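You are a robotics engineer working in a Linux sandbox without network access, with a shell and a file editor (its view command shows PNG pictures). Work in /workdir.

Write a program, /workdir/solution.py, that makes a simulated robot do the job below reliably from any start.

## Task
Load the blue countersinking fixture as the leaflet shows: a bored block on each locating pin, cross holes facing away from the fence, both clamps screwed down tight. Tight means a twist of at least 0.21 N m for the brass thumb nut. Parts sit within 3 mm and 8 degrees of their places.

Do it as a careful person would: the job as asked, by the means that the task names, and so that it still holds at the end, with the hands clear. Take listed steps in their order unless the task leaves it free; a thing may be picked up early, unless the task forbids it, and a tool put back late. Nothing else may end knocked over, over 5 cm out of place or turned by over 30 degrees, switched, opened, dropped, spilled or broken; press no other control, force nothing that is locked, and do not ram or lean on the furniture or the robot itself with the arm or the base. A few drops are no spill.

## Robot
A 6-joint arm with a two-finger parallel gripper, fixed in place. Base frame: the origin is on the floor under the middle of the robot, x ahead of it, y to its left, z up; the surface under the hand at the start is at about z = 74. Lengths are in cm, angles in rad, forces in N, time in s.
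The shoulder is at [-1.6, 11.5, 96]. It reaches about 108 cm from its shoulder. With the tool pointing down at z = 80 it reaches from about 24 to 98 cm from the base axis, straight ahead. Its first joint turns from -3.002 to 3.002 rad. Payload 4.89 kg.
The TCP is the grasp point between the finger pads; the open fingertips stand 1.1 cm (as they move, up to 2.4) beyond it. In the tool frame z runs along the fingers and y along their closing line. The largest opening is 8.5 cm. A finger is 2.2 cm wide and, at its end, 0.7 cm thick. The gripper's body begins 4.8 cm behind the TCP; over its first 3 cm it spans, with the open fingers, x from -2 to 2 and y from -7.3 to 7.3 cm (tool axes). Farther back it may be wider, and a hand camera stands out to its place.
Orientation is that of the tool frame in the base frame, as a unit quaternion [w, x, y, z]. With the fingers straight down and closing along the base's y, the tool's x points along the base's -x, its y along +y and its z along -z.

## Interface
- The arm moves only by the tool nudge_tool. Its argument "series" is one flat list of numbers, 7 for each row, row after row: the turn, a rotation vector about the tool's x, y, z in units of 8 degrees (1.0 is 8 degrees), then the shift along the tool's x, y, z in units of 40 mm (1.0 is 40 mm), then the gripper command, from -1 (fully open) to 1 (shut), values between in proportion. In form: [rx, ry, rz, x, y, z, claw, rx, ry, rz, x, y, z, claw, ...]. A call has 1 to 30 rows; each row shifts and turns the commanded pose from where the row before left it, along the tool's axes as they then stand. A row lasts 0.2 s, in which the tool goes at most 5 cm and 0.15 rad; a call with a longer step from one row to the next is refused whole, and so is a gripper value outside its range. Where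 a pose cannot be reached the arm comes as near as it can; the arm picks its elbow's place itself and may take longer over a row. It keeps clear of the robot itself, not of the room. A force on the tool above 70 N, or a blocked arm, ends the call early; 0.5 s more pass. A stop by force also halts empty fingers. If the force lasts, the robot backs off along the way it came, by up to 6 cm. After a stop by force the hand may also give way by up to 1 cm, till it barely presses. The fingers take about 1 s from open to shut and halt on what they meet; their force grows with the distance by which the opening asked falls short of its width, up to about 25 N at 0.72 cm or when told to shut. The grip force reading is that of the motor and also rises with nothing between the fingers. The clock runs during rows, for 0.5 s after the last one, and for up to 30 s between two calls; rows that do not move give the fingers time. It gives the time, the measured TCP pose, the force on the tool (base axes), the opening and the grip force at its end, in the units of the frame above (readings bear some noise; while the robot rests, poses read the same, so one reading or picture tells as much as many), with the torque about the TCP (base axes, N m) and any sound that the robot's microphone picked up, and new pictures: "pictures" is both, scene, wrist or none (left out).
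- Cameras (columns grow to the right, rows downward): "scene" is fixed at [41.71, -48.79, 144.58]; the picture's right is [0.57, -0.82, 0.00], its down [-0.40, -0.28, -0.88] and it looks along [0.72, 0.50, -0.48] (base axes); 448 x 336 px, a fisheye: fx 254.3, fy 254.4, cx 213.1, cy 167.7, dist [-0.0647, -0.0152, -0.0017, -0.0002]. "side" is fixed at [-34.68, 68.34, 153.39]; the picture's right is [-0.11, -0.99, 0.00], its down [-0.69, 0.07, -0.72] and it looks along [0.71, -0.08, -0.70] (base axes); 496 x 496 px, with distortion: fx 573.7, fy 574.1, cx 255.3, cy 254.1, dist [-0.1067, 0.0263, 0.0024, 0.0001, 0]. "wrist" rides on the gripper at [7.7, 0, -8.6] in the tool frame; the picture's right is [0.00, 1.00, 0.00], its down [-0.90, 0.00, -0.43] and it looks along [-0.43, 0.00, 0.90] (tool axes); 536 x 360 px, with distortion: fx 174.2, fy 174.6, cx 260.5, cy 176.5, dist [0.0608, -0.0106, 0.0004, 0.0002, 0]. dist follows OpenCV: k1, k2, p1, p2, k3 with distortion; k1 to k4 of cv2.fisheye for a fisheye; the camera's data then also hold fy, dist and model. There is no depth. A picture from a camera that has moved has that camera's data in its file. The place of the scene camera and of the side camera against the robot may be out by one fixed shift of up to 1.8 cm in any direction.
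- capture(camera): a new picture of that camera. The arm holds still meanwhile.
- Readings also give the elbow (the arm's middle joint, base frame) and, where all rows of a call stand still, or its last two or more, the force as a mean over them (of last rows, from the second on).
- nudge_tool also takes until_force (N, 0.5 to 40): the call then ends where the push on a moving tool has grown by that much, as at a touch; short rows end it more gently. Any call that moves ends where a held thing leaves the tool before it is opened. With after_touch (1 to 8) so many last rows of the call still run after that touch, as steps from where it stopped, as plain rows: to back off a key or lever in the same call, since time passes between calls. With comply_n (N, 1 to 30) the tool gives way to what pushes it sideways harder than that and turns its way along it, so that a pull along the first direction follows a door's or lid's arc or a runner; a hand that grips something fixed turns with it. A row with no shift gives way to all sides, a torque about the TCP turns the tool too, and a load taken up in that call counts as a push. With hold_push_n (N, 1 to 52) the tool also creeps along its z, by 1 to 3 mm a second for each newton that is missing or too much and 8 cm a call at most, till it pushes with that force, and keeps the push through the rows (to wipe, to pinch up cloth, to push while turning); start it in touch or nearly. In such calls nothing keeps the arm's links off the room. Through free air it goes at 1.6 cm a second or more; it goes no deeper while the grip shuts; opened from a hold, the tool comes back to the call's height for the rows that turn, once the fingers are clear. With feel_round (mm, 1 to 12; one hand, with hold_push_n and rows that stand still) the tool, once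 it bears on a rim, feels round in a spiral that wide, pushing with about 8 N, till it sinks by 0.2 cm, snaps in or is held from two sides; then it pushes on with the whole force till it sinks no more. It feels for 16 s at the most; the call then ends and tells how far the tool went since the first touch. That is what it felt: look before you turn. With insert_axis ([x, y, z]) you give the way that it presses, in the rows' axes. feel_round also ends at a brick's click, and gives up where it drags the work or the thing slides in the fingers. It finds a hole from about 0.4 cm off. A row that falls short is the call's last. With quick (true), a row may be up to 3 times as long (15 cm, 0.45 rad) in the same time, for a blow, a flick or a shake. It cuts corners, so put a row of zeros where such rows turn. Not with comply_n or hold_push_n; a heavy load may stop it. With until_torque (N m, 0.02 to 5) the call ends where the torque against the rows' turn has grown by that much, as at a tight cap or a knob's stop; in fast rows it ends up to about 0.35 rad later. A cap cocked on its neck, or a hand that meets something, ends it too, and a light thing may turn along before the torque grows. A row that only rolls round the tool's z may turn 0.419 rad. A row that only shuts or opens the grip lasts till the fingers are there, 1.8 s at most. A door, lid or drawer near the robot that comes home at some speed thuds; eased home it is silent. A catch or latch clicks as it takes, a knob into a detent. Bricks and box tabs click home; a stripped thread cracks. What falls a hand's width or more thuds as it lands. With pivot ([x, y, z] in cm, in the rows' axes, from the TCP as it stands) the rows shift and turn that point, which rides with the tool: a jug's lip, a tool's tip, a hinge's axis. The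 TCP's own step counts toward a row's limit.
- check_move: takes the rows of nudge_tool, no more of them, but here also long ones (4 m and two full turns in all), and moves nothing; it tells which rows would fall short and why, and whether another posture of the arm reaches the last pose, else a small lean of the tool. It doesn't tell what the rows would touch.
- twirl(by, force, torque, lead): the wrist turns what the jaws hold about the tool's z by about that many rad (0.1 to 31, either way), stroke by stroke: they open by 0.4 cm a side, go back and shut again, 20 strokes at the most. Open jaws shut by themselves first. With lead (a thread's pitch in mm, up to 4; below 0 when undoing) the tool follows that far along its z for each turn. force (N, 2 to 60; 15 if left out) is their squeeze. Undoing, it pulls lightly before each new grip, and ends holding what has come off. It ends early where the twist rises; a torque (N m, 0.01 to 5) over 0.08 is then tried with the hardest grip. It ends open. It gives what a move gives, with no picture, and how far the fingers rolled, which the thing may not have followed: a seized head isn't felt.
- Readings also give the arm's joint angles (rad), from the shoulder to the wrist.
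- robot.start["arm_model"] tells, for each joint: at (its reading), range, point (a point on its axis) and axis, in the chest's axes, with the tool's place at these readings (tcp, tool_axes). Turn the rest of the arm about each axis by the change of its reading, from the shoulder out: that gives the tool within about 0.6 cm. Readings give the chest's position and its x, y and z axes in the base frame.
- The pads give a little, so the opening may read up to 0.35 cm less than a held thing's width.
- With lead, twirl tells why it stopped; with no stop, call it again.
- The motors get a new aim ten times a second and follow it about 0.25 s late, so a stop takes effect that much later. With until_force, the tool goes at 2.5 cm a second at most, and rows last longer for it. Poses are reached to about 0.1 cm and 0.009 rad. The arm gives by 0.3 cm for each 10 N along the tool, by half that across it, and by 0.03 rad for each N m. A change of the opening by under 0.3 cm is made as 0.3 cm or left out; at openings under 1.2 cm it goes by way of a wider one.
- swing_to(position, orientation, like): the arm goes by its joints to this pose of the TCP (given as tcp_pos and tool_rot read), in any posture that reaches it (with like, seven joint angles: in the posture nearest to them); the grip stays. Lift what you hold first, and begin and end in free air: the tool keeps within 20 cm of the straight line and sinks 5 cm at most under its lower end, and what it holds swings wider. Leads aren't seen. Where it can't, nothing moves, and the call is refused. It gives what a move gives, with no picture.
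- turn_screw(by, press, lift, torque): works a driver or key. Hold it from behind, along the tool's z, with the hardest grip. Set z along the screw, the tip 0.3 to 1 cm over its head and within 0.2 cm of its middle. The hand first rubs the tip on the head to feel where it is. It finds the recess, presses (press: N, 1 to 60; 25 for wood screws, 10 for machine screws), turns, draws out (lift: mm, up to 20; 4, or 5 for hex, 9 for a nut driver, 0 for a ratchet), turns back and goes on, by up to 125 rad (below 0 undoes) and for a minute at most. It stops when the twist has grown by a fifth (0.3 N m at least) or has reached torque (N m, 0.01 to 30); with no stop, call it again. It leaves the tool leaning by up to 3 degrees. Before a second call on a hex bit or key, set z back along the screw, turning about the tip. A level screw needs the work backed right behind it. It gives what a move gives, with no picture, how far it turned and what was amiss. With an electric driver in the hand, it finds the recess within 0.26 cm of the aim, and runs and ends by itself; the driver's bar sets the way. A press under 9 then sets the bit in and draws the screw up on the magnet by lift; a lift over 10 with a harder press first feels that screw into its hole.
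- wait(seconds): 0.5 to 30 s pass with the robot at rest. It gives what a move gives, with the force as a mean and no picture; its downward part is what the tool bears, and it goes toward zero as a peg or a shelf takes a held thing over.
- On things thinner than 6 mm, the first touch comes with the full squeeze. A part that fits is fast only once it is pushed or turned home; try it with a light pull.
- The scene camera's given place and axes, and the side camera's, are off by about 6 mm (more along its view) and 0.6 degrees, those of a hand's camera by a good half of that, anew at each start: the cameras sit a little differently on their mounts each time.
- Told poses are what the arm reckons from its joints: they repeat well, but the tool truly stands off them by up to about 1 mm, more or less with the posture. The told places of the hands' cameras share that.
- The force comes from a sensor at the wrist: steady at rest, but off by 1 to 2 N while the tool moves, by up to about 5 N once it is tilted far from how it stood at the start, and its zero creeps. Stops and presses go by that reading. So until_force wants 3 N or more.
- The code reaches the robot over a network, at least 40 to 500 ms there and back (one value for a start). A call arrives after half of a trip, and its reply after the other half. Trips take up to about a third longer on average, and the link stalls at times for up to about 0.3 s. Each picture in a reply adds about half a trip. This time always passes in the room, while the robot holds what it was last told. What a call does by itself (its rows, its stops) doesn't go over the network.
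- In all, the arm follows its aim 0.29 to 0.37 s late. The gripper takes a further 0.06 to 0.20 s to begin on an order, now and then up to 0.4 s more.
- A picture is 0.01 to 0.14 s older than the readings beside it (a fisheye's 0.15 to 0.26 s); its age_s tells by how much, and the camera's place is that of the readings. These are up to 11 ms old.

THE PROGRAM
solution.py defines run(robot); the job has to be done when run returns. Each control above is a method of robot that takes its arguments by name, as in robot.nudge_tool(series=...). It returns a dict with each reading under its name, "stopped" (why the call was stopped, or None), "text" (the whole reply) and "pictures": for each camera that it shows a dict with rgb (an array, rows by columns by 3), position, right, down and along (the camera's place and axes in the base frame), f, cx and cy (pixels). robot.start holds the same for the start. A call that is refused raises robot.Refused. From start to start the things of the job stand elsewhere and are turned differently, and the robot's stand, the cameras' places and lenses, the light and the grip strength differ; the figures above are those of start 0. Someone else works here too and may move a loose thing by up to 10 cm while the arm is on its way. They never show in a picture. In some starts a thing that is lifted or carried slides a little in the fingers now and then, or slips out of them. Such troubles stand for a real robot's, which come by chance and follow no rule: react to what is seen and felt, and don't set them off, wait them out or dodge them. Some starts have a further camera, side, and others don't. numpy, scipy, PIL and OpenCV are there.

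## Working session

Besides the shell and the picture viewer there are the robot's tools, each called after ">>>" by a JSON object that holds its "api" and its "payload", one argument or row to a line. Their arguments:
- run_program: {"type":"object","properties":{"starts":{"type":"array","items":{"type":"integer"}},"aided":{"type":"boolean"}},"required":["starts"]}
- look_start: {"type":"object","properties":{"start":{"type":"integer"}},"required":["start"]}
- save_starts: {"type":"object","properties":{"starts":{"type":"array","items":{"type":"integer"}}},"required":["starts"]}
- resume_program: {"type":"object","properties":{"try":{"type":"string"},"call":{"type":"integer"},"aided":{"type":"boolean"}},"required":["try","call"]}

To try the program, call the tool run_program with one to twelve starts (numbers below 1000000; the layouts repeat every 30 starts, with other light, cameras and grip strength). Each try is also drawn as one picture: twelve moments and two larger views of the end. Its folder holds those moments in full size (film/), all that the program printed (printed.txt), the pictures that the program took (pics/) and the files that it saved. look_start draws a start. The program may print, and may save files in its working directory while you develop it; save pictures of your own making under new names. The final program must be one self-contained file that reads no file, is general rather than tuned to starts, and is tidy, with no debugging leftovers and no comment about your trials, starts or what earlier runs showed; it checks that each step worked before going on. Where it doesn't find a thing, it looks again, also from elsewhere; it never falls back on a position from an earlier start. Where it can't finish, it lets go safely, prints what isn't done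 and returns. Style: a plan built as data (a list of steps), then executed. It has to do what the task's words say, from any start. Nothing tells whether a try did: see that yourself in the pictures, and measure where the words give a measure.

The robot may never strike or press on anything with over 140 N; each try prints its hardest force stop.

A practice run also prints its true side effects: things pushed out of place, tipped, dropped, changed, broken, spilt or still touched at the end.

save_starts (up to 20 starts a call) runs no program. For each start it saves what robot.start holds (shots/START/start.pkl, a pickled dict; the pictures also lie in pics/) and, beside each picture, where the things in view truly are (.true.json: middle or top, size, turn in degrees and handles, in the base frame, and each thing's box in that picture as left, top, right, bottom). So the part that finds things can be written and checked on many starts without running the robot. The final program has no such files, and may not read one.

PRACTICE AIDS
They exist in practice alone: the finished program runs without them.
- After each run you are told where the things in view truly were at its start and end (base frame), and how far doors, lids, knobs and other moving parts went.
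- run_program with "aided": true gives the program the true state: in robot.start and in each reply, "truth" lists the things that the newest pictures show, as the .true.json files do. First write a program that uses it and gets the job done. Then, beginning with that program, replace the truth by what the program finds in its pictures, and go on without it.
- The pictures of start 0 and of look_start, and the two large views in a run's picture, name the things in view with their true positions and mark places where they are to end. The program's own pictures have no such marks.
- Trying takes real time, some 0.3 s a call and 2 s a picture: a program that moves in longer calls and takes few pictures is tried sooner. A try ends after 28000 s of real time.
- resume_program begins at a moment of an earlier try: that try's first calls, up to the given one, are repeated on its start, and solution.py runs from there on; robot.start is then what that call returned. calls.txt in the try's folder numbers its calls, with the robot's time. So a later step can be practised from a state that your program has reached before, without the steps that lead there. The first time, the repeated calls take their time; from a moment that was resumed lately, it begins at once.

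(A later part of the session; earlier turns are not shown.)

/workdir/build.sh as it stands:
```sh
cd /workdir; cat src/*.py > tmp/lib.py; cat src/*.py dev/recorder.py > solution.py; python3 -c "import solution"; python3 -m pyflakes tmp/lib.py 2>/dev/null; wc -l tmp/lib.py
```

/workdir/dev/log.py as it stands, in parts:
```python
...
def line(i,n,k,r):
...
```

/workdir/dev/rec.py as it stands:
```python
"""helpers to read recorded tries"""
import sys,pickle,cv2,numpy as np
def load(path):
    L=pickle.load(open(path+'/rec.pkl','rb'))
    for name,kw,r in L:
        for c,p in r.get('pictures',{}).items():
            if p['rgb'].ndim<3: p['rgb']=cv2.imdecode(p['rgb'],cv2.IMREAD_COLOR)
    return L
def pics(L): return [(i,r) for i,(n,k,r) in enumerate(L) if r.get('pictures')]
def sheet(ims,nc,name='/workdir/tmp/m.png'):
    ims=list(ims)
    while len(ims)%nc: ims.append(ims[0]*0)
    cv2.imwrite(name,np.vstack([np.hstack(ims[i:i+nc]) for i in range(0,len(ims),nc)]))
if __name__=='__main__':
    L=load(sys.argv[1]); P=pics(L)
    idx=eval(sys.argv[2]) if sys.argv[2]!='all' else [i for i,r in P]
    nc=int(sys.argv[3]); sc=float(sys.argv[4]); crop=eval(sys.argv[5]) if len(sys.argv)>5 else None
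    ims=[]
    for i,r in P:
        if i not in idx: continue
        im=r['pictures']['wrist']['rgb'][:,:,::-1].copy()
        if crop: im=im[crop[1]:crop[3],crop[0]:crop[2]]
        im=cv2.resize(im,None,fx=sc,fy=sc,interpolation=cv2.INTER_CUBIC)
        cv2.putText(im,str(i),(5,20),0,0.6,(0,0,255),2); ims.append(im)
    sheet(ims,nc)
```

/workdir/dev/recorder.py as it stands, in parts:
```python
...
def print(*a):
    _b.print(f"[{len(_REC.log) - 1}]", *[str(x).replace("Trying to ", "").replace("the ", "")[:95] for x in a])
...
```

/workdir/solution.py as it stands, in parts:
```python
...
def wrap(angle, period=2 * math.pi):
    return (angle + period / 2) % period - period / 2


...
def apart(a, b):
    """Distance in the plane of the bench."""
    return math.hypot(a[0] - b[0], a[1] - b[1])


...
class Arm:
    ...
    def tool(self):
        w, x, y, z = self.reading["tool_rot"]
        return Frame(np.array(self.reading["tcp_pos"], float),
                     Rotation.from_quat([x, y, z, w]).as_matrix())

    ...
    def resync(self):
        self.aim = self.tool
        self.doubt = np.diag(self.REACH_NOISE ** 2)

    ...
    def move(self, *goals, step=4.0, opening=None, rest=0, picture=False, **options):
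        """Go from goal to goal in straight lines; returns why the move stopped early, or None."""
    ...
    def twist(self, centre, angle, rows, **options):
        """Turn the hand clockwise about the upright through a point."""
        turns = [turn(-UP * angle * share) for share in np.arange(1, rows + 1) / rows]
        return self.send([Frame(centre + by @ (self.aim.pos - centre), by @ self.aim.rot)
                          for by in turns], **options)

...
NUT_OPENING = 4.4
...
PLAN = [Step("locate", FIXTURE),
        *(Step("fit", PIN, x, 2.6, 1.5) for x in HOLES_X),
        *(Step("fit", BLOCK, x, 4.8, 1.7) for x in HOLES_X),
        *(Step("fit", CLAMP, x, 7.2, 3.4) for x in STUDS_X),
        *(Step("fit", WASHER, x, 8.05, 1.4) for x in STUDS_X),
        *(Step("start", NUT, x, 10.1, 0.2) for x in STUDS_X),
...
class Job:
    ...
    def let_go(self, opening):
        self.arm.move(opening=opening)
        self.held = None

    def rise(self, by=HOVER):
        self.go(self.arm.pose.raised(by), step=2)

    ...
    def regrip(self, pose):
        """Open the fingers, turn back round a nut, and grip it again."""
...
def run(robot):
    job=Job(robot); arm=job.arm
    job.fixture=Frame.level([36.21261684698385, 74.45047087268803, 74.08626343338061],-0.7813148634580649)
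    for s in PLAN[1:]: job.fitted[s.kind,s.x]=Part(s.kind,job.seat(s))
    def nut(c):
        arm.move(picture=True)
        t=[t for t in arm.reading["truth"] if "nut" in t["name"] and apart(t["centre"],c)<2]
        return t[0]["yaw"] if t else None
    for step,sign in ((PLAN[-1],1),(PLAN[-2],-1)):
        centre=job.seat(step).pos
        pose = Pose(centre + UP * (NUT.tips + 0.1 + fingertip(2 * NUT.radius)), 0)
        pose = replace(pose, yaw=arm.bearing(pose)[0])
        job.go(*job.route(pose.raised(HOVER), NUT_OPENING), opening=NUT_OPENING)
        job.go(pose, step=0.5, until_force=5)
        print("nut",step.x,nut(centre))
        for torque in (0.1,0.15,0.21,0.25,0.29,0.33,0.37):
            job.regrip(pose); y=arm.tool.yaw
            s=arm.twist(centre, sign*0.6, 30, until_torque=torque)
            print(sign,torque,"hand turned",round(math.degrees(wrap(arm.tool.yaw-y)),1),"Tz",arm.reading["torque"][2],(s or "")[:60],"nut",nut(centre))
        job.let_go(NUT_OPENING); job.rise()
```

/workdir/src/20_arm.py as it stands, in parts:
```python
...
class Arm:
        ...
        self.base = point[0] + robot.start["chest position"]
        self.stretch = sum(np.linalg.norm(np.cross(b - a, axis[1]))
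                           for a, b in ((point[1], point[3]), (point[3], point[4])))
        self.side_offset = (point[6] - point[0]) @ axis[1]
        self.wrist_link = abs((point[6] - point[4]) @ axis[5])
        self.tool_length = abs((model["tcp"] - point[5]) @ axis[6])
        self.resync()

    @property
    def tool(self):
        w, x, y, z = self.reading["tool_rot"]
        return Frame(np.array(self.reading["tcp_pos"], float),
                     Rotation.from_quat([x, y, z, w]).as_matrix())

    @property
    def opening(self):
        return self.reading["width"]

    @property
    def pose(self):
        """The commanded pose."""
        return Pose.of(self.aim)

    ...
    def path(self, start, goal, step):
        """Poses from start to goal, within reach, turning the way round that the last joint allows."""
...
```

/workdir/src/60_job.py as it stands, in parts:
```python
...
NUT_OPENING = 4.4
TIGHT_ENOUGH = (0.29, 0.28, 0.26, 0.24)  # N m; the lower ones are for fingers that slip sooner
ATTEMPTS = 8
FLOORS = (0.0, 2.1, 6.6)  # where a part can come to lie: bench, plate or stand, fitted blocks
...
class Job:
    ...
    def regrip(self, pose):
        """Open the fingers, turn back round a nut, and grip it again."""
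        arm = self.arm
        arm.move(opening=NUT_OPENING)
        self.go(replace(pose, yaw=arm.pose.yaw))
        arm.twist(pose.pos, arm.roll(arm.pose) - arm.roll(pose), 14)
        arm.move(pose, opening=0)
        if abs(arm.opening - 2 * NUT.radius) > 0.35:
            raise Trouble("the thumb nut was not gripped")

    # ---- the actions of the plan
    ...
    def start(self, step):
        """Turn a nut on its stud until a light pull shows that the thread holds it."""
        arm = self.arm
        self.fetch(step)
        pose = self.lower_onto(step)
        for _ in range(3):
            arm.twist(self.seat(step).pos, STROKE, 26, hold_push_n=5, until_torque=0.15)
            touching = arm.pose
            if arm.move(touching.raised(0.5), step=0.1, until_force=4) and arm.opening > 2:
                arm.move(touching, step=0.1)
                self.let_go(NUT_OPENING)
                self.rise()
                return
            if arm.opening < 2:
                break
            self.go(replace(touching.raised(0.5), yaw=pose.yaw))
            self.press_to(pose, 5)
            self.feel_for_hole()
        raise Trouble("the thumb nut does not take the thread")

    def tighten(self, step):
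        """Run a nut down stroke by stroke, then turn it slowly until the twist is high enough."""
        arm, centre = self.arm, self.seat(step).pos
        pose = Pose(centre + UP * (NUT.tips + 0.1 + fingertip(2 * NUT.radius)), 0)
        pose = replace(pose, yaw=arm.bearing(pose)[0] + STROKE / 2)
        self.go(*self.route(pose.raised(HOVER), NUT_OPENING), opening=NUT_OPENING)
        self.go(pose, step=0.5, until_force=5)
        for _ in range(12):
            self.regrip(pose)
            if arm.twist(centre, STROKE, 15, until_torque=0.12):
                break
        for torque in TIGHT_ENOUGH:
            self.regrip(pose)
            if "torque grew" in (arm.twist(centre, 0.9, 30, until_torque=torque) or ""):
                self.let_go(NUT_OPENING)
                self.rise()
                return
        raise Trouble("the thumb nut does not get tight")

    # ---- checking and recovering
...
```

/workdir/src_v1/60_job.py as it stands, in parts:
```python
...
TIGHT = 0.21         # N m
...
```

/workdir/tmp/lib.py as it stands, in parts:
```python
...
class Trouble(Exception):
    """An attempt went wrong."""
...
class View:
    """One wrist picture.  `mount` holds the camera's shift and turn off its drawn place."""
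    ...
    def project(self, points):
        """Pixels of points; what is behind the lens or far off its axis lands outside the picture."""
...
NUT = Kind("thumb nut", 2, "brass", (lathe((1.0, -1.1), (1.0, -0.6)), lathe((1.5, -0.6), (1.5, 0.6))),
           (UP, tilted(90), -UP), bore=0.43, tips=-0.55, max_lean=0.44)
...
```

>>> {"api": "resume_program", "payload": {
  "try": "016_start10",
  "call": 248,
  "aided": true
}}

```text
start 10: the program ran to its end; ended at 916 s after 94 calls; force stops 0; side effects: none; picture: runs/017_start10/film.png
truly, at the start (base frame, cm): locating pin middle [32.4, 92.5, 76.0], turned 152.0 degrees; bored steel block middle [25.4, 89.6, 75.8], turned -80.0 degrees; locating pin middle [0.0, 81.1, 76.0], turned -15.0 degrees; bored steel block middle [20.0, 83.7, 75.8], turned 156.0 degrees; locating pin middle [40.1, 79.0, 76.0], turned -163.0 degrees; bored steel block middle [17.3, 77.0, 75.8], turned 33.0 degrees; locating pin middle [48.9, 75.7, 76.0], turned -129.0 degrees; bored steel block middle [40.2, 50.0, 75.8], turned 131.0 degrees; bridge clamp middle [9.1, 72.0, 75.0], turned 48.0 degrees; thick washer middle [55.0, 59.5, 74.2], turned -176.0 degrees; bridge clamp middle [47.0, 47.7, 75.0], turned -170.0 degrees; thick washer middle [29.9, 53.0, 74.2], turned -98.0 degrees; brass thumb nut middle [46.0, 54.9, 74.8], turned 51.0 degrees; brass thumb nut middle [61.5, 63.2, 74.8], turned -151.0 degrees; locating pin stand middle [27.4, 65.5, 75.0], turned -45.0 degrees
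truly, at the end (base frame, cm): locating pin middle [43.7, 66.9, 76.7], turned -133.0 degrees; bored steel block middle [38.9, 71.7, 78.8], turned -44.0 degrees; locating pin middle [33.5, 77.1, 76.7], turned 39.0 degrees; bored steel block middle [43.7, 67.0, 78.8], turned -44.0 degrees; locating pin middle [38.9, 71.7, 76.7], turned -72.0 degrees; bored steel block middle [33.5, 77.1, 78.8], turned -45.0 degrees; locating pin middle [28.7, 81.9, 76.7], turned -41.0 degrees; bored steel block middle [28.7, 81.9, 78.8], turned -45.0 degrees; bridge clamp middle [41.3, 69.3, 80.8], turned -44.0 degrees; thick washer middle [31.1, 79.5, 82.0], turned -118.0 degrees; bridge clamp middle [31.1, 79.5, 80.8], turned 135.0 degrees; thick washer middle [41.4, 69.3, 82.0], turned -158.0 degrees; brass thumb nut middle [31.1, 79.5, 83.2], turned 8.0 degrees; brass thumb nut middle [41.3, 69.3, 83.1], turned -49.0 degrees; locating pin stand middle [27.4, 65.5, 75.0], turned -45.0 degrees; fixture leaflet middle [58.8, 87.0, 87.3], turned -46.0 degrees
nut 7.2 -29.0
1 0.1 hand turned -0.4 Tz -0.05 stopped in row 2: the torque grew by the amount asked; the c nut -29.0
1 0.15 hand turned -1.2 Tz -0.04 stopped in row 3: the torque grew by the amount asked; the c nut -29.0
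1 0.21 hand turned -8.4 Tz 0.02 stopped in row 9: the torque grew by the amount asked; the c nut -31.0
1 0.25 hand turned -11.1 Tz 0.03 stopped in row 11: the torque grew by the amount asked; the  nut -34.0
1 0.29 hand turned -14.2 Tz 0.05 stopped in row 14: the torque grew by the amount asked; the  nut -36.0
1 0.33 hand turned -18.6 Tz 0.08 stopped in row 18: the torque grew by the amount asked; the  nut -40.0
1 0.37 hand turned -28.5 Tz -0.05 stopped in row 27: the torque grew by the amount asked; the  nut -49.0
nut -7.2 -166.0
-1 0.1 hand turned 0.5 Tz 0.11 stopped in row 3: the torque grew by the amount asked; the c nut -166.0
-1 0.15 hand turned 0.5 Tz 0.11 stopped in row 3: the torque grew by the amount asked; the c nut -164.0
-1 0.21 hand turned 34.3 Tz -0.02  nut -130.0
-1 0.25 hand turned 34.5 Tz -0.04  nut -95.0
-1 0.29 hand turned 34.5 Tz -0.03  nut -61.0
-1 0.33 hand turned 34.0 Tz -0.02  nut -27.0
-1 0.37 hand turned 34.4 Tz -0.02  nut 8.0
```

```bash
cd /workdir && tail -2 runs/017_start10/calls.txt; python3 - <<'E'
s=open('solution.py').read()
s=s.replace("((PLAN[-1],1),(PLAN[-2],-1))","((PLAN[-2],1),)")
s=s.replace("        for torque in (0.1,0.15,0.21,0.25,0.29,0.33,0.37):","        for torque in (0.06,)*4+(0.08,0.08,0.11,0.11,0.14,0.14,0.17,0.17,0.19,0.21,0.21,0.21,0.23,0.25,0.25,0.27,0.29,0.29,0.29,0.33,0.33,0.37):")
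s=s.replace('arm.reading["torque"][2],(s or "")[:60]','arm.reading["torque"][2],(s or "")[:17]')
open('solution.py','w').write(s)
E
```

```text
341 914.3 s nudge_tool
342 915.6 s nudge_tool
```

>>> {"api": "resume_program", "payload": {
  "try": "017_start10",
  "call": 342,
  "aided": true
}}

```text
start 10: the program ran to its end; ended at 1224 s after 161 calls; force stops 0; side effects: none; picture: runs/018_start10/film.png
truly, at the start (base frame, cm): locating pin middle [32.4, 92.5, 76.0], turned 152.0 degrees; bored steel block middle [25.4, 89.6, 75.8], turned -80.0 degrees; locating pin middle [0.0, 81.1, 76.0], turned -15.0 degrees; bored steel block middle [20.0, 83.7, 75.8], turned 156.0 degrees; locating pin middle [40.1, 79.0, 76.0], turned -163.0 degrees; bored steel block middle [17.3, 77.0, 75.8], turned 33.0 degrees; locating pin middle [48.9, 75.7, 76.0], turned -129.0 degrees; bored steel block middle [40.2, 50.0, 75.8], turned 131.0 degrees; bridge clamp middle [9.1, 72.0, 75.0], turned 48.0 degrees; thick washer middle [55.0, 59.5, 74.2], turned -176.0 degrees; bridge clamp middle [47.0, 47.7, 75.0], turned -170.0 degrees; thick washer middle [29.9, 53.0, 74.2], turned -98.0 degrees; brass thumb nut middle [46.0, 54.9, 74.8], turned 51.0 degrees; brass thumb nut middle [61.5, 63.2, 74.8], turned -151.0 degrees; locating pin stand middle [27.4, 65.5, 75.0], turned -45.0 degrees
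truly, at the end (base frame, cm): bored steel block middle [38.9, 71.7, 78.8], turned -44.0 degrees; bored steel block middle [43.7, 67.0, 78.8], turned -44.0 degrees; bored steel block middle [33.5, 77.1, 78.8], turned -44.0 degrees; bored steel block middle [28.7, 81.9, 78.8], turned -44.0 degrees; bridge clamp middle [41.3, 69.3, 80.8], turned -44.0 degrees; thick washer middle [31.0, 79.5, 82.0], turned -118.0 degrees; bridge clamp middle [31.0, 79.5, 80.8], turned 136.0 degrees; thick washer middle [41.4, 69.3, 82.0], turned -158.0 degrees; brass thumb nut middle [31.1, 79.5, 83.1], turned 174.0 degrees; brass thumb nut middle [41.3, 69.3, 83.1], turned -49.0 degrees; locating pin stand middle [27.4, 65.5, 75.0], turned -45.0 degrees; fixture leaflet middle [58.8, 87.0, 87.3], turned -46.0 degrees; black air plug middle [7.8, 102.0, 74.7], turned 135.0 degrees; black air line middle [-2.4, 95.1, 74.3]; black air plug middle [4.4, 105.4, 74.7], turned 135.0 degrees
nut -7.2 8.0
1 0.06 hand turned -34.5 Tz 0.04  nut -27.0
1 0.06 hand turned -34.1 Tz 0.03  nut -61.0
1 0.06 hand turned -34.6 Tz 0.03  nut -96.0
1 0.06 hand turned -6.1 Tz -0.03 stopped in row 6: nut -102.0
1 0.08 hand turned -32.7 Tz -0.05 stopped in row 30 nut -134.0
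1 0.08 hand turned -2.7 Tz 0.01 stopped in row 4: nut -137.0
1 0.11 hand turned -10.9 Tz -0.11 stopped in row 12 nut -145.0
1 0.11 hand turned -2.3 Tz -0.04 stopped in row 3: nut -147.0
1 0.14 hand turned -15.3 Tz -0.08 stopped in row 16 nut -162.0
1 0.14 hand turned -1.2 Tz 0.01 stopped in row 3: nut -163.0
1 0.17 hand turned -1.5 Tz -0.04 stopped in row 3: nut -164.0
1 0.17 hand turned -1.7 Tz -0.02 stopped in row 3: nut -165.0
1 0.19 hand turned -2.4 Tz 0.01 stopped in row 4: nut -166.0
1 0.21 hand turned -6.8 Tz -0.01 stopped in row 7: nut -169.0
1 0.21 hand turned -8.1 Tz 0.03 stopped in row 9: nut -171.0
1 0.21 hand turned -9.4 Tz -0.04 stopped in row 10 nut -172.0
1 0.23 hand turned -11.6 Tz -0.02 stopped in row 12 nut -174.0
1 0.25 hand turned -1.4 Tz -0.04 stopped in row 3: nut -175.0
1 0.25 hand turned -1.2 Tz -0.05 stopped in row 3: nut -175.0
1 0.27 hand turned -1.6 Tz 0.01 stopped in row 3: nut -177.0
1 0.29 hand turned -2.9 Tz 0.01 stopped in row 4: nut -178.0
1 0.29 hand turned -2.8 Tz 0.05 stopped in row 4: nut 179.0
1 0.29 hand turned -1.5 Tz 0.06 stopped in row 3: nut 178.0
1 0.33 hand turned -1.4 Tz 0.03 stopped in row 3: nut 176.0
1 0.33 hand turned -1.2 Tz 0.06 stopped in row 3: nut 175.0
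1 0.37 hand turned -1.6 Tz -0.02 stopped in row 3: nut 174.0
```

```bash
cd /workdir && grep -l twirl runs/*/calls.txt | head; tail -1 runs/018_start10/calls.txt; python3 - <<'E'
s=open('solution.py').read()
i=s.index('        for torque in (0.06,)')
s=s[:i]+'''        job.regrip(pose); arm.twist(centre,-2.0,20); print("loosened",nut(centre))
        job.regrip(pose); y=arm.tool.yaw
        for i in range(34):
            s=arm.twist(centre, math.radians(5), 5, pictures="wrist"); T=arm.reading["torque"][2]
            t=[t for t in arm.reading["truth"] if "nut" in t["name"] and apart(t["centre"],centre)<2]
            print("hand",round(math.degrees(wrap(arm.tool.yaw-y)),1),"Tz",T,"w",arm.opening,s or "","nut",t[0]["yaw"], arm.reading.get("sound",""))
        job.regrip(pose); arm.twist(centre,-3.0,30); print("loosened",nut(centre))
        arm.move(opening=NUT_OPENING)
        for tq in (0.21,0.21,0.3,0.3):
            arm.reading=robot.twirl(by=6,force=15,torque=tq,lead=1.25); print(arm.reading["text"].replace("\\n"," | ")[:700]); arm.resync(); arm.grip=-0.1; print(nut(centre))
        job.let_go(NUT_OPENING); job.rise()
'''
open('solution.py','w').write(s)
E
```

```text
runs/005_start0/calls.txt
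runs/009_start0/calls.txt
runs/010_start0/calls.txt
runs/011_start0/calls.txt
503 1223.8 s nudge_tool
```

>>> {"api": "resume_program", "payload": {
  "try": "018_start10",
  "call": 503,
  "aided": true
}}

```text
start 10: the program ran to its end; ended at 1388 s after 64 calls; force stops 0; side effects: none; picture: runs/019_start10/film.png
truly, at the start (base frame, cm): locating pin middle [32.4, 92.5, 76.0], turned 152.0 degrees; bored steel block middle [25.4, 89.6, 75.8], turned -80.0 degrees; locating pin middle [0.0, 81.1, 76.0], turned -15.0 degrees; bored steel block middle [20.0, 83.7, 75.8], turned 156.0 degrees; locating pin middle [40.1, 79.0, 76.0], turned -163.0 degrees; bored steel block middle [17.3, 77.0, 75.8], turned 33.0 degrees; locating pin middle [48.9, 75.7, 76.0], turned -129.0 degrees; bored steel block middle [40.2, 50.0, 75.8], turned 131.0 degrees; bridge clamp middle [9.1, 72.0, 75.0], turned 48.0 degrees; thick washer middle [55.0, 59.5, 74.2], turned -176.0 degrees; bridge clamp middle [47.0, 47.7, 75.0], turned -170.0 degrees; thick washer middle [29.9, 53.0, 74.2], turned -98.0 degrees; brass thumb nut middle [46.0, 54.9, 74.8], turned 51.0 degrees; brass thumb nut middle [61.5, 63.2, 74.8], turned -151.0 degrees; locating pin stand middle [27.4, 65.5, 75.0], turned -45.0 degrees
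truly, at the end (base frame, cm): bored steel block middle [38.9, 71.7, 78.8], turned -44.0 degrees; locating pin middle [33.5, 77.0, 76.7], turned 40.0 degrees; bored steel block middle [43.7, 67.0, 78.8], turned -44.0 degrees; locating pin middle [38.9, 71.7, 76.7], turned -72.0 degrees; bored steel block middle [33.5, 77.0, 78.8], turned -44.0 degrees; bored steel block middle [28.7, 81.9, 78.8], turned -45.0 degrees; bridge clamp middle [41.3, 69.3, 80.8], turned -44.0 degrees; thick washer middle [31.1, 79.5, 82.0], turned -119.0 degrees; bridge clamp middle [31.0, 79.5, 80.8], turned 135.0 degrees; thick washer middle [41.4, 69.3, 82.0], turned -158.0 degrees; brass thumb nut middle [31.1, 79.5, 83.1], turned 175.0 degrees; brass thumb nut middle [41.3, 69.3, 83.1], turned -49.0 degrees; locating pin stand middle [27.4, 65.5, 75.0], turned -45.0 degrees; fixture leaflet middle [58.8, 87.0, 87.3], turned -46.0 degrees; black air line middle [-2.4, 95.1, 74.3]; black air plug middle [4.4, 105.4, 74.7], turned 135.0 degrees
 nut 175.0 
hand -119.4 Tz 0.41 w 2.92  nut 170.0 
hand -124.1 Tz 0.47 w 2.92  nut 166.0 
hand -128.9 Tz 0.51 w 2.92  nut 162.0 
hand -134.0 Tz 0.52 w 2.95  nut 159.0 
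hand -139.2 Tz 0.4 w 2.95  nut 159.0 
hand -144.6 Tz 0.33 w 3.0  nut 158.0 
hand -149.4 Tz 0.26 w 3.0  nut 158.0 
hand -155.1 Tz 0.02 w 2.95  nut 158.0 
hand -159.5 Tz 0.25 w 2.92  nut 158.0 
hand -164.2 Tz 0.42 w 2.92  nut 157.0 
hand -169.1 Tz 0.38 w 2.95  nut 156.0 
loosened -52.0
t: 1340.9 | tcp_pos: [31.14, 79.53, 85.41] | tool_rot: [0.0, 0.998, -0.058, -0.002] | force: [0.6, 1.4, 0.3] | mean force: [0.55, 1.19, 0.25] | torque: [-0.2, 0.09, 0.01] | width: 4.44 | finger_force: 0.1 | joint angles: [1.103, 0.955, 0.0, 0.901, 1.854, 1.567, -1.922] | elbow: [20.99, 31.22, 120.61] | chest position: [0.01, -0.0, 96.0] | chest axes: [[1.0, 0.0, 0.0], [0.0, 1.0, 0.0], [0.0, 0.0, 1.0]] | fingers rolled: 1.885 | strokes: 3 | stopped: the twist at the wrist rose to the torque asked for
-172.0
t: 1355.3 | tcp_pos: [31.12, 79.53, 85.42] | tool_rot: [0.0, 0.997, -0.083, -0.003] | force: [0.3, 1.0, 0.5] | mean force: [0.26, 1.16, 0.66] | torque: [-0.16, 0.06, -0.01] | width: 4.44 | finger_force: 0.0 | joint angles: [1.101, 0.955, 0.0, 0.899, 1.852, 1.566, -1.873] | elbow: [20.98, 31.3, 120.59] | chest position: [0.01, -0.0, 96.0] | chest axes: [[1.0, 0.0, 0.0], [0.0, 1.0, 0.0], [0.0, 0.0, 1.0]] | fingers rolled: 0.017 | strokes: 2 | stopped: the twist at the wrist rose to the torque asked for
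-175.0
t: 1369.5 | tcp_pos: [31.07, 79.55, 85.43] | tool_rot: [0.0, 0.991, -0.136, -0.002] | force: [0.3, 1.1, 0.5] | mean force: [0.48, 1.32, 0.29] | torque: [-0.17, 0.05, 0.01] | width: 4.44 | finger_force: 0.0 | joint angles: [1.103, 0.955, 0.0, 0.899, 1.854, 1.567, -1.766] | elbow: [20.98, 31.3, 120.59] | chest position: [0.01, -0.0, 96.0] | chest axes: [[1.0, 0.0, 0.0], [0.0, 1.0, 0.0], [0.0, 0.0, 1.0]] | fingers rolled: 0.017 | strokes: 2 | stopped: the twist at the wrist rose to the torque asked for
179.0
t: 1383.9 | tcp_pos: [31.05, 79.57, 85.44] | tool_rot: [0.0, 0.985, -0.172, -0.002] | force: [0.7, 1.0, 0.4] | mean force: [0.56, 1.06, 0.25] | torque: [-0.17, 0.12, 0.02] | width: 4.44 | finger_force: 0.0 | joint angles: [1.103, 0.955, 0.0, 0.901, 1.854, 1.567, -1.691] | elbow: [20.98, 31.3, 120.59] | chest position: [0.01, -0.0, 96.0] | chest axes: [[1.0, 0.0, 0.0], [0.0, 1.0, 0.0], [0.0, 0.0, 1.0]] | fingers rolled: 0.017 | strokes: 2 | stopped: the twist at the wrist rose to the torque asked for
175.0
```

```bash
cd /workdir && for r in 009 010 011; do echo == $r; cut -c1-260 runs/${r}_start0/printed.txt | grep -v "^$" | tail -22; done
```

```text
== 009
elbow: [23.21, 18.7, 130.11]
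chest position: [0.02, -0.01, 96.0]
chest axes: [[1.0, 0.0, 0.0], [0.0, 1.0, 0.0], [0.0, 0.0, 1.0]]
fingers rolled: 15.708
strokes: 6
after t 296.5 [44.8, 58.64, 85.73] F [-0.1, -0.1, 0.6] T [0.04, 0.0, -0.01] w 4.53 0.0   [([44.8, 58.7, 83.5], 12.0, 0)]
twirl t 363.3 [44.86, 58.69, 85.49] F [0.0, -0.3, -0.3] T [0.06, 0.01, 0.0] w 4.47 0.1  {'fingers rolled': 15.708, 'strokes': 6} 
elbow: [23.28, 18.71, 129.99]
chest position: [0.02, -0.01, 96.0]
chest axes: [[1.0, 0.0, 0.0], [0.0, 1.0, 0.0], [0.0, 0.0, 1.0]]
fingers rolled: 15.708
strokes: 6
after t 364.5 [44.86, 58.69, 85.49] F [0.1, -0.2, 0.0] T [0.05, 0.03, 0.0] w 4.47 0.0   [([44.8, 58.7, 83.2], -170.0, 0)]
twirl t 390.4 [44.84, 58.7, 85.51] F [0.0, -0.3, 0.0] T [0.07, 0.02, -0.01] w 4.53 0.0 the twist at the wrist rose to the torque asked for {'fingers rolled': 1.798, 'strokes': 3} 
elbow: [23.3, 18.78, 129.99]
chest position: [0.02, -0.01, 96.0]
chest axes: [[1.0, 0.0, 0.0], [0.0, 1.0, 0.0], [0.0, 0.0, 1.0]]
fingers rolled: 1.798
strokes: 3
stopped: the twist at the wrist rose to the torque asked for
after t 391.6 [44.84, 58.7, 85.51] F [0.0, -0.4, 0.0] T [0.07, 0.0, 0.0] w 4.53 0.0   [([44.8, 58.7, 83.1], 86.0, 0)]
cpu 0.7
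== 010
shut t 396.5 [44.82, 58.72, 85.37] F [0.4, -0.3, 0.5] T [0.11, -0.08, -0.02] w 2.92 24.6   
turn t 398.1 [44.82, 58.74, 85.37] F [1.1, 0.1, 0.2] T [0.11, -0.11, 0.18] w 2.88 24.9   [([44.8, 58.7, 83.1], 86.0, 0)]
turn t 399.8 [44.82, 58.72, 85.38] F [-0.4, -1.2, 1.5] T [0.01, -0.03, 0.29] w 2.92 24.6   [([44.8, 58.7, 83.1], 84.0, 0)]
turn t 401.5 [44.82, 58.74, 85.37] F [0.0, 0.5, 0.1] T [0.07, -0.12, 0.3] w 2.95 25.1   [([44.8, 58.7, 83.1], 83.0, 0)]
turn t 403.1 [44.83, 58.73, 85.37] F [-0.1, 0.0, 0.6] T [0.04, 0.07, 0.27] w 2.95 25.2   [([44.8, 58.7, 83.1], 82.0, 0)]
turn t 404.8 [44.83, 58.73, 85.37] F [0.2, 0.0, 0.2] T [0.1, 0.12, 0.23] w 3.0 25.1   [([44.8, 58.7, 83.1], 82.0, 0)]
[{'name': 'locating pin', 'centre': [43.7, 72.7, 75.2], 'size': [2.4, 2.4, 4.0], 'yaw': -41.0, 'tilt': 114, 'foot_top_z': [73.1, 77.3]}]
cpu 0.5
== 011
down t 416.9 [43.99, 73.11, 77.25] F [0.0, -0.3, 0.2] T [0.06, 0.01, -0.01] w 4.0 0.1   
held [([43.7, 72.7, 75.2], -41.0, 114)] [0.1, -0.1, 0.8] 2.4 [0.923, 1.192, 0.0, 0.597, 1.529, 1.552, 0.063]
over [([19.3, 67.4, 76.2], -49.0, 64)] [-0.6, -0.7, 0.1] 2.4 [1.267, 0.737, 0.0, 1.943, 3.246, 1.799, 0.342]
touch t 430.3 [18.54, 66.48, 77.0] F [-0.5, -0.7, 1.6] T [0.08, -0.01, 0.03] w 2.4 24.9 stopped in row 13: the force on the tool changed by as much as was asked; the commanded pose now lies on the row's line, as far along as the tool got {'stopped in row 13': 
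[0.07 0.03 0.09]
touch [([19.4, 67.5, 75.3], -49.0, 64)] [-0.6, -1.1, 1.4] 2.4 [1.267, 0.757, 0.0, 1.939, 3.264, 1.799, 0.342]
open [([19.3, 67.5, 75.3], -49.0, 63)] [-0.6, -1.0, 0.9] 4.0 [1.267, 0.757, 0.0, 1.939, 3.264, 1.799, 0.342]
left [([19.3, 67.5, 75.3], -49.0, 63)] [-0.3, -0.9, -0.1] 4.0 [1.267, 0.627, 0.0, 1.944, 3.14, 1.799, 0.342]
later [([19.3, 67.5, 75.3], -49.0, 63)] [-0.4, -0.9, 0.3] 4.0 [1.267, 0.627, 0.0, 1.944, 3.14, 1.799, 0.342]
down t 451.0 [20.26, 68.3, 76.77] F [0.8, 0.3, 0.4] T [-0.01, 0.09, -0.03] w 4.0 0.0   
held [([19.3, 67.5, 75.3], -49.0, 63)] [0.8, 0.3, 0.6] 2.4 [1.089, 1.075, 0.0, 0.88, 1.292, 1.335, 0.29]
over [([32.3, 71.4, 80.2], -14.0, 6)] [-1.9, 0.0, 26.0] 2.4 [0.981, 0.709, 0.0, 1.648, 2.724, 1.403, -0.478]
in t 462.4 [32.22, 70.65, 82.04] F [-3.2, -2.4, 3.2] T [-0.03, -0.09, -0.07] w 2.4 25.2 stopped in row 3: the force on the tool changed by as much as was asked; the commanded pose now lies on the row's line, as far along as the tool got {'stopped in row 3': "t
[0.05 0.16 3.57]
in [([32.3, 71.4, 80.2], -14.0, 5)] [-2.3, -2.7, 1.2] 2.4 [0.977, 0.707, 0.0, 1.644, 2.714, 1.391, -0.475]
open [] [-7.9, -0.2, 2.9] 2.92 [0.983, 0.705, 0.0, 1.648, 2.719, 1.396, -0.468]
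left [] [0.2, -0.1, -0.3] 3.08 [0.972, 0.635, 0.0, 1.628, 2.618, 1.375, -0.476]
cpu 0.6
```

```bash
cd /workdir && head -38 runs/019_start10/printed.txt | cut -c1-100
```

```text
nut -7.2 174.0
loosened -77.0
hand -5.0 Tz 0.03 w 2.95  nut -82.0 
hand -9.9 Tz 0.03 w 2.95  nut -86.0 
hand -15.0 Tz 0.05 w 2.95  nut -91.0 
hand -19.8 Tz 0.02 w 2.95  nut -96.0 
hand -25.0 Tz 0.03 w 2.92  nut -101.0 
hand -29.7 Tz 0.03 w 2.92  nut -105.0 
hand -34.8 Tz 0.02 w 2.92  nut -110.0 
hand -39.9 Tz 0.05 w 2.92  nut -115.0 
hand -44.8 Tz 0.04 w 2.92  nut -119.0 
hand -49.7 Tz 0.08 w 2.92  nut -124.0 
hand -54.8 Tz 0.07 w 2.92  nut -129.0 
hand -60.0 Tz 0.06 w 2.92  nut -134.0 
hand -64.7 Tz 0.09 w 2.92  nut -139.0 
hand -69.7 Tz 0.09 w 2.92  nut -144.0 
hand -74.8 Tz 0.11 w 2.92  nut -149.0 
hand -79.6 Tz 0.11 w 2.92  nut -154.0 
hand -84.6 Tz 0.14 w 2.92  nut -158.0 
hand -89.7 Tz 0.19 w 2.92  nut -163.0 
hand -94.5 Tz 0.18 w 2.92  nut -168.0 
hand -99.7 Tz 0.23 w 2.92  nut -172.0 
hand -104.5 Tz 0.3 w 2.88  nut -177.0 
hand -109.6 Tz 0.29 w 2.88  nut 179.0 
hand -114.4 Tz 0.34 w 2.92  nut 175.0 
hand -119.4 Tz 0.41 w 2.92  nut 170.0 
hand -124.1 Tz 0.47 w 2.92  nut 166.0 
hand -128.9 Tz 0.51 w 2.92  nut 162.0 
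hand -134.0 Tz 0.52 w 2.95  nut 159.0 
hand -139.2 Tz 0.4 w 2.95  nut 159.0 
hand -144.6 Tz 0.33 w 3.0  nut 158.0 
hand -149.4 Tz 0.26 w 3.0  nut 158.0 
hand -155.1 Tz 0.02 w 2.95  nut 158.0 
hand -159.5 Tz 0.25 w 2.92  nut 158.0 
hand -164.2 Tz 0.42 w 2.92  nut 157.0 
hand -169.1 Tz 0.38 w 2.95  nut 156.0 
loosened -52.0
t: 1340.9 | tcp_pos: [31.14, 79.53, 85.41] | tool_rot: [0.0, 0.998, -0.058, -0.002] | force: [0.6, 1
```

```bash
cd /workdir && cat > tmp/grip.py <<'E'
import pickle,glob,numpy as np
out={}
for d in sorted(glob.glob('runs/01[356]_start*')):
    L=pickle.load(open(d+'/rec.pkl','rb'))
    f=[r['finger_force'] for n,k,r in L if r.get('_stack',[''])[-1:]==['pick'] and r['finger_force']>5]
    z=[r['torque'][2] for n,k,r in L if r.get('_stack',[''])[-1:]==['regrip'] and r['width']>4]
    if f and (z or d.split('start')[1] not in out): out[d.split('start')[1]]=(round(float(np.median(f)),1),)+((round(float(np.mean(z)),3),round(float(np.std(z)),3)) if z else ())
print(sorted(out.items(),key=lambda kv:kv[1]))
E
python3 tmp/grip.py; python3 - <<'E'
import pickle,glob,sys
sys.path[:0]=['/workdir/dev']
from log import *
for d in sorted(glob.glob('/workdir/runs/01[356]_start*')):
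    L=pickle.load(open(d+'/rec.pkl','rb'))
    odd={(t['name'],t['tilt']//30*30) for n,k,r in L for t in r.get('truth') or [] if t.get('tilt',0)>45 and any(w in t['name'] for w in ('bored','bridge','thick','thumb'))}
    if odd: print(d,odd)
E
```

```text
[('4', (20.6, 0.01, 0.009)), ('28', (20.9, 0.005, 0.008)), ('20', (21.7, 0.001, 0.007)), ('16', (21.8, 0.014, 0.011)), ('26', (23.6, -0.006, 0.007)), ('9', (23.8, -0.006, 0.007)), ('21', (23.8, 0.002, 0.007)), ('0', (24.6, 0.013, 0.007)), ('1', (25.7, 0.011, 0.011)), ('17', (26.6, 0.029, 0.013)), ('25', (26.7, 0.029, 0.011)), ('23', (26.8, 0.0, 0.009)), ('14', (27.7, 0.018, 0.009)), ('13', (28.7, 0.009, 0.013)), ('8', (28.7, 0.018, 0.01)), ('6', (28.9, -0.005, 0.007)), ('11', (29.7, 0.009, 0.01)), ('19', (32.7, -0.008, 0.012)), ('12', (33.7, 0.028, 0.01)), ('3', (33.8, -0.013, 0.008)), ('18', (36.7, -0.033, 0.011)), ('10', (36.8, 0.001, 0.01)), ('2', (37.9, -0.023, 0.011)), ('15', (39.7, 0.006, 0.008)), ('24', (41.8, -0.018, 0.011)), ('7', (42.7, 0.005, 0.017)), ('5', (43.7, 0.015, 0.013)), ('22', (43.7, 0.019, 0.014))]
/workdir/runs/015_start16 {('bored steel block', 90)}
```

```bash
cd /workdir && cat runs/015_start16/printed.txt; python3 - <<'E'
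import sys
sys.path[:0]=['/workdir/dev']
from state import *
L=load('runs/015_start16'); ims=[]
for i,(n,k,r) in enumerate(L):
    t=[t for t in r.get('truth') or [] if t.get('tilt',0)>45 and 'bored' in t['name']]
    if t and r['pictures']:
        print(line(i,n,k,r)[:170],t[0]['tilt'],t[0]['yaw'])
        v=View(r,r['_mount']); c=v.project(np.array(t[0]['centre'])).astype(int); im=np.pad(v.rgb,((60,60),(60,60),(0,0)))[c[1]:c[1]+120,c[0]:c[0]+120,::-1].astype(np.uint8)
        if im.shape[:2]==(120,120): im=cv2.resize(im,None,fx=2,fy=2,interpolation=cv2.INTER_CUBIC); cv2.putText(im,str(i),(3,15),0,.5,(0,0,255),1); ims.append(im)
sheet(ims[:12],6)
E
```

```text
[61] fit bored block at -10.6 cm: arm was stopped: stopped in row 10: held thing left tool; commande
[161] fit clamp at +7.2 cm: arm was stopped: stopped in row 4: held thing left tool; commanded pose i
cpu 58
61 206s fit.lower_onto (-10.38 -3.00 15.30) y-179 l0 w0.00 F(0 -0 0) Tz0.00 P row 10: the held thing left the tool ng pin(-10.5 0.1 2.7) y-162 t0 90 142.0
64 214s inspect (-10.61 -3.00 13.03) y90 l17 w0.82 F(1 0 -0) Tz-0.01 P  ng pin(-10.5 0.1 2.7) y-162 t0 90 142.0
65 217s survey (-0.03 -8.01 19.53) y90 l0 w8.53 F(0 0 0) Tz-0.01 P   90 142.0
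66 221s survey (24.00 -7.99 19.48) y90 l0 w8.53 F(-0 -0 -0) Tz0.00 P   90 142.0
67 224s survey (26.97 7.02 19.44) y90 l14 w8.53 F(0 -1 -0) Tz-0.01 P  washer(24.5 4.6 0.2) y32 t0 90 142.0
68 227s survey (-0.04 6.97 19.49) y90 l14 w8.53 F(1 -0 0) Tz-0.01 P   90 142.0
69 232s survey (-27.05 6.92 19.52) y90 l14 w8.53 F(0 -0 0) Tz0.00 P   block(-28.1 8.6 1.8) y98 t0 90 142.0
70 236s survey (-24.05 -8.06 19.50) y90 l-0 w8.53 F(0 -0 0) Tz0.01 P   block(-20.8 -6.6 1.8) y-141 t0 90 142.0
71 246s fit.fetch.pick (-9.85 9.93 9.02) y74 l-0 w5.85 F(0 -0 0) Tz-0.02 P   block(-9.7 10.1 1.8) y74 t0 90 142.0
73 251s fit.fetch.pick (-9.78 10.05 4.05) y74 l-0 w4.22 F(1 -0 0) Tz0.02 P   block(-9.7 10.1 1.8) y74 t0 90 142.0
74 256s fit.lower_onto (-10.66 0.01 10.73) y0 l0 w4.22 F(-0 -1 -4) Tz0.00 P   block(-10.6 0.0 8.5) y-0 t0 90 142.0
79 270s inspect (-10.63 -3.03 12.98) y90 l17 w4.90 F(0 -1 0) Tz-0.01 P   block(-10.6 0.0 4.8) y-0 t0 90 142.0
80 275s fit.fetch.pick (-28.05 8.52 9.09) y-173 l6 w5.75 F(0 -1 0) Tz-0.02 P   block(-28.1 8.6 1.8) y98 t0 90 142.0
82 281s fit.fetch.pick (-28.15 8.49 4.09) y-171 l6 w4.22 F(-0 -1 1) Tz0.02 P   block(-28.0 8.5 1.8) y99 t0 90 142.0
88 297s fit.fetch.survey (-0.15 -7.97 19.54) y90 l-0 w8.53 F(0 -1 0) Tz0.02 P   90 142.0
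89 300s fit.fetch.survey (23.93 -7.93 19.53) y90 l-0 w8.53 F(-0 -0 0) Tz0.00 P   90 142.0
90 303s fit.fetch.survey (26.90 7.07 19.47) y90 l14 w8.53 F(0 -1 -0) Tz0.01 P  washer(24.5 4.6 0.2) y32 t0 90 142.0
91 307s fit.fetch.survey (-0.17 7.02 19.51) y90 l14 w8.53 F(-0 -1 -0) Tz-0.01 P   90 142.0
92 311s fit.fetch.survey (-27.08 6.91 19.55) y90 l14 w8.53 F(-0 -1 0) Tz-0.02 P   90 142.0
93 315s fit.fetch.survey (-24.02 -8.05 19.54) y90 l0 w8.53 F(-0 -0 0) Tz0.01 P   block(-20.8 -6.6 1.8) y-141 t0 90 142.0
94 326s fit.fetch.find_cross_hole (-1.94 -18.23 10.12) y108 l-0 w5.85 F(0 -0 0) Tz0.02 P   90 142.0
95 330s fit.fetch.pick (15.28 -10.76 8.98) y180 l-0 w5.85 F(-0 -1 0) Tz0.02 P   block(15.4 -10.7 1.8) y-0 t0 90 142.0
97 336s fit.fetch.pick (15.40 -10.65 4.03) y179 l0 w4.22 F(-0 -0 1) Tz0.03 P   block(15.4 -10.6 1.8) y-0 t0 90 142.0
98 339s fit.lower_onto (-3.95 -0.05 10.73) y180 l0 w4.22 F(-0 -1 -4) Tz0.01 P   block(-3.9 -0.1 8.5) y-0 t0 90 142.0
103 354s inspect (-3.89 -3.06 13.02) y90 l17 w4.90 F(0 -1 0) Tz0.00 P   block(-3.8 0.0 4.8) y-0 t0 90 142.0
104 360s fit.fetch.find_cross_hole (-12.11 9.76 10.05) y-33 l0 w5.75 F(-0 -1 -0) Tz0.03 P   90 142.0
105 364s fit.fetch.pick (-20.81 -6.82 9.06) y39 l-0 w4.96 F(-0 -1 0) Tz-0.01 P   block(-20.8 -6.6 1.8) y-141 t0 90 142.0
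107 370s fit.fetch.pick (-20.90 -6.73 3.99) y39 l-0 w4.22 F(-1 -2 1) Tz0.01 P   block(-20.8 -6.6 1.8) y-141 t0 90 142.0
108 376s fit.lower_onto (3.82 -0.02 10.63) y-180 l0 w4.22 F(-0 -1 -4) Tz0.01 P   block(3.7 0.0 8.4) y-0 t0 90 142.0
113 390s inspect (3.72 -3.01 13.00) y90 l17 w4.90 F(0 -0 0) Tz0.01 P   block(3.8 0.0 4.8) y-0 t0 90 142.0
114 396s fit.fetch.pick (-17.60 -7.80 7.85) y-173 l-52 w5.81 F(-3 -3 1) Tz0.47 P   block(-15.1 -7.5 2.1) y-173 t90 90 142.0
116 401s fit.fetch.pick (-17.58 -7.81 2.92) y-173 l-52 w4.22 F(-3 -3 1) Tz0.45 P   block(-15.1 -7.5 2.1) y90 t90 90 45.0
```

View /workdir/tmp/m.png

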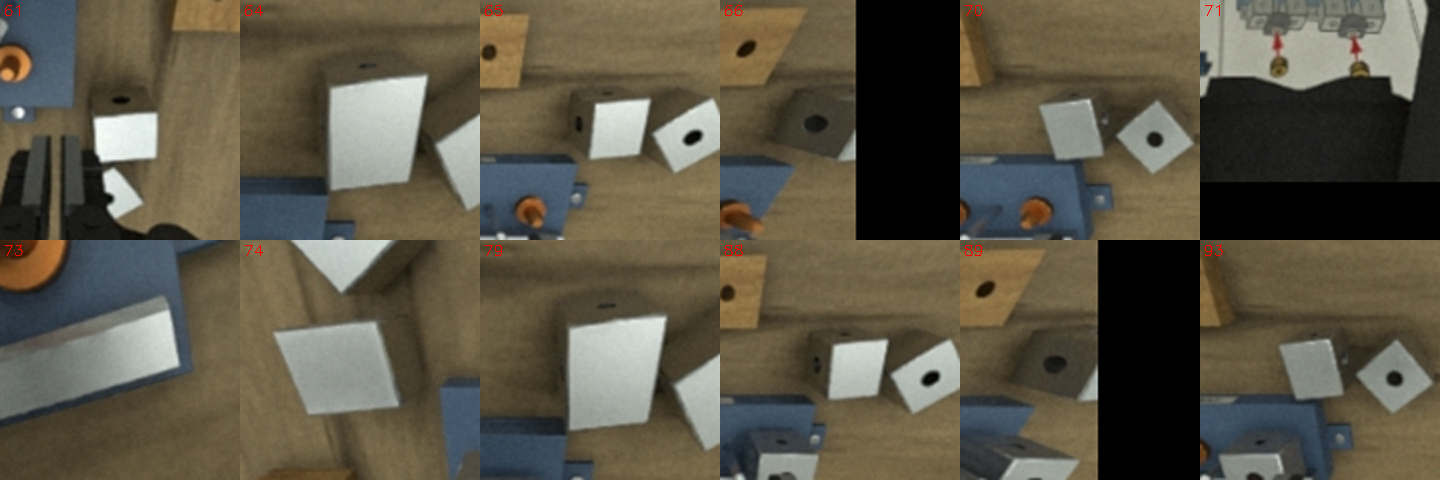

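```bash
cd /workdir && python3 - <<'E'
def sub(fn,a,b,n=1):
    s=open(fn).read(); assert s.count(a)>=1,(fn,a); assert n==0 or s.count(a)==n,(fn,a,s.count(a)); open(fn,'w').write(s.replace(a,b))
J='src/60_job.py'
sub(J,'''TIGHT_ENOUGH = (0.29, 0.28, 0.26, 0.24)  # N m; the lower ones are for fingers that slip sooner
''','''TIGHT = 0.33         # the twist aimed for, in N m
TIGHT_ENOUGH = 0.235 # the least that will do where the fingers slip sooner
''')
sub(J,'''        arm.move(pose, opening=0)
        if abs(arm.opening - 2 * NUT.radius) > 0.35:
            raise Trouble("the thumb nut was not gripped")
''','''        zero = arm.torque
        arm.move(pose, opening=0)
        if abs(arm.opening - 2 * NUT.radius) > 0.35:
            raise Trouble("the thumb nut was not gripped")
        return zero

    def wring(self, pose):
        """Turn a nut on in small steps, and return the highest twist that it bore.

        The twist is read at rest, since jolts make it seem higher while the hand turns.
        """
        zero, twist = self.regrip(pose), 0.0
        for _ in range(20):
            if twist > TIGHT or self.arm.twist(pose.pos, 0.06 if twist > 0.12 else 0.2, 3):
                break
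            twist = max(twist, self.arm.torque - zero)
        return twist
''')
sub(J,'''        """Open the fingers, turn back round a nut, and grip it again."""''','''        """Open the fingers, turn back round a nut and grip it again; returns the free hand's torque."""''')
sub(J,'''        for torque in TIGHT_ENOUGH:
            self.regrip(pose)
            if "torque grew" in (arm.twist(centre, 0.9, 30, until_torque=torque) or ""):
                self.let_go(NUT_OPENING)
                self.rise()
                return
        raise Trouble("the thumb nut does not get tight")
''','''        for _ in range(3):
            twist = self.wring(pose)
            if twist > TIGHT:
                break
        self.let_go(NUT_OPENING)
        self.rise()
        if twist < TIGHT_ENOUGH:
            raise Trouble(f"the thumb nut bears only {twist:.2f} N m")
''')
sub('src/20_arm.py','''    @property
    def pose(self):''','''    @property
    def torque(self):
        """The twist that the hand exerts, clockwise from above."""
        return self.reading["torque"][2]

    @property
    def pose(self):''')
E
sh build.sh; cat > tmp/tight.py <<'E'
import pickle,glob,sys,numpy as np
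for d in sorted(sum((glob.glob(f'runs/{n}_start*') for n in sys.argv[1:]),[])):
    L=pickle.load(open(d+'/rec.pkl','rb')); out={}; F=0
    for i,(n,k,r) in enumerate(L):
        st=r.get('_stack',[])
        if st[-2:]==['wring','regrip'] and r['width']>4: zero=r['torque'][2]; new=True
        if st[-1:]==['wring']:
            o=out.setdefault(r['_step'][-8:],[]); F=r['finger_force']
            if new: o.append([]); new=False
            o[-1].append(r['torque'][2]-zero)
    print(d[5:],F,' | '.join(k+' '+' '.join(f'{max(p):.2f}({len(p)})' for p in v) for k,v in out.items()))
    if '-v' in sys.argv:
        for v in out.values():
            for p in v: print('   ',' '.join(f'{100*x:.0f}' for x in p))
E
```

```text
1588 tmp/lib.py
```

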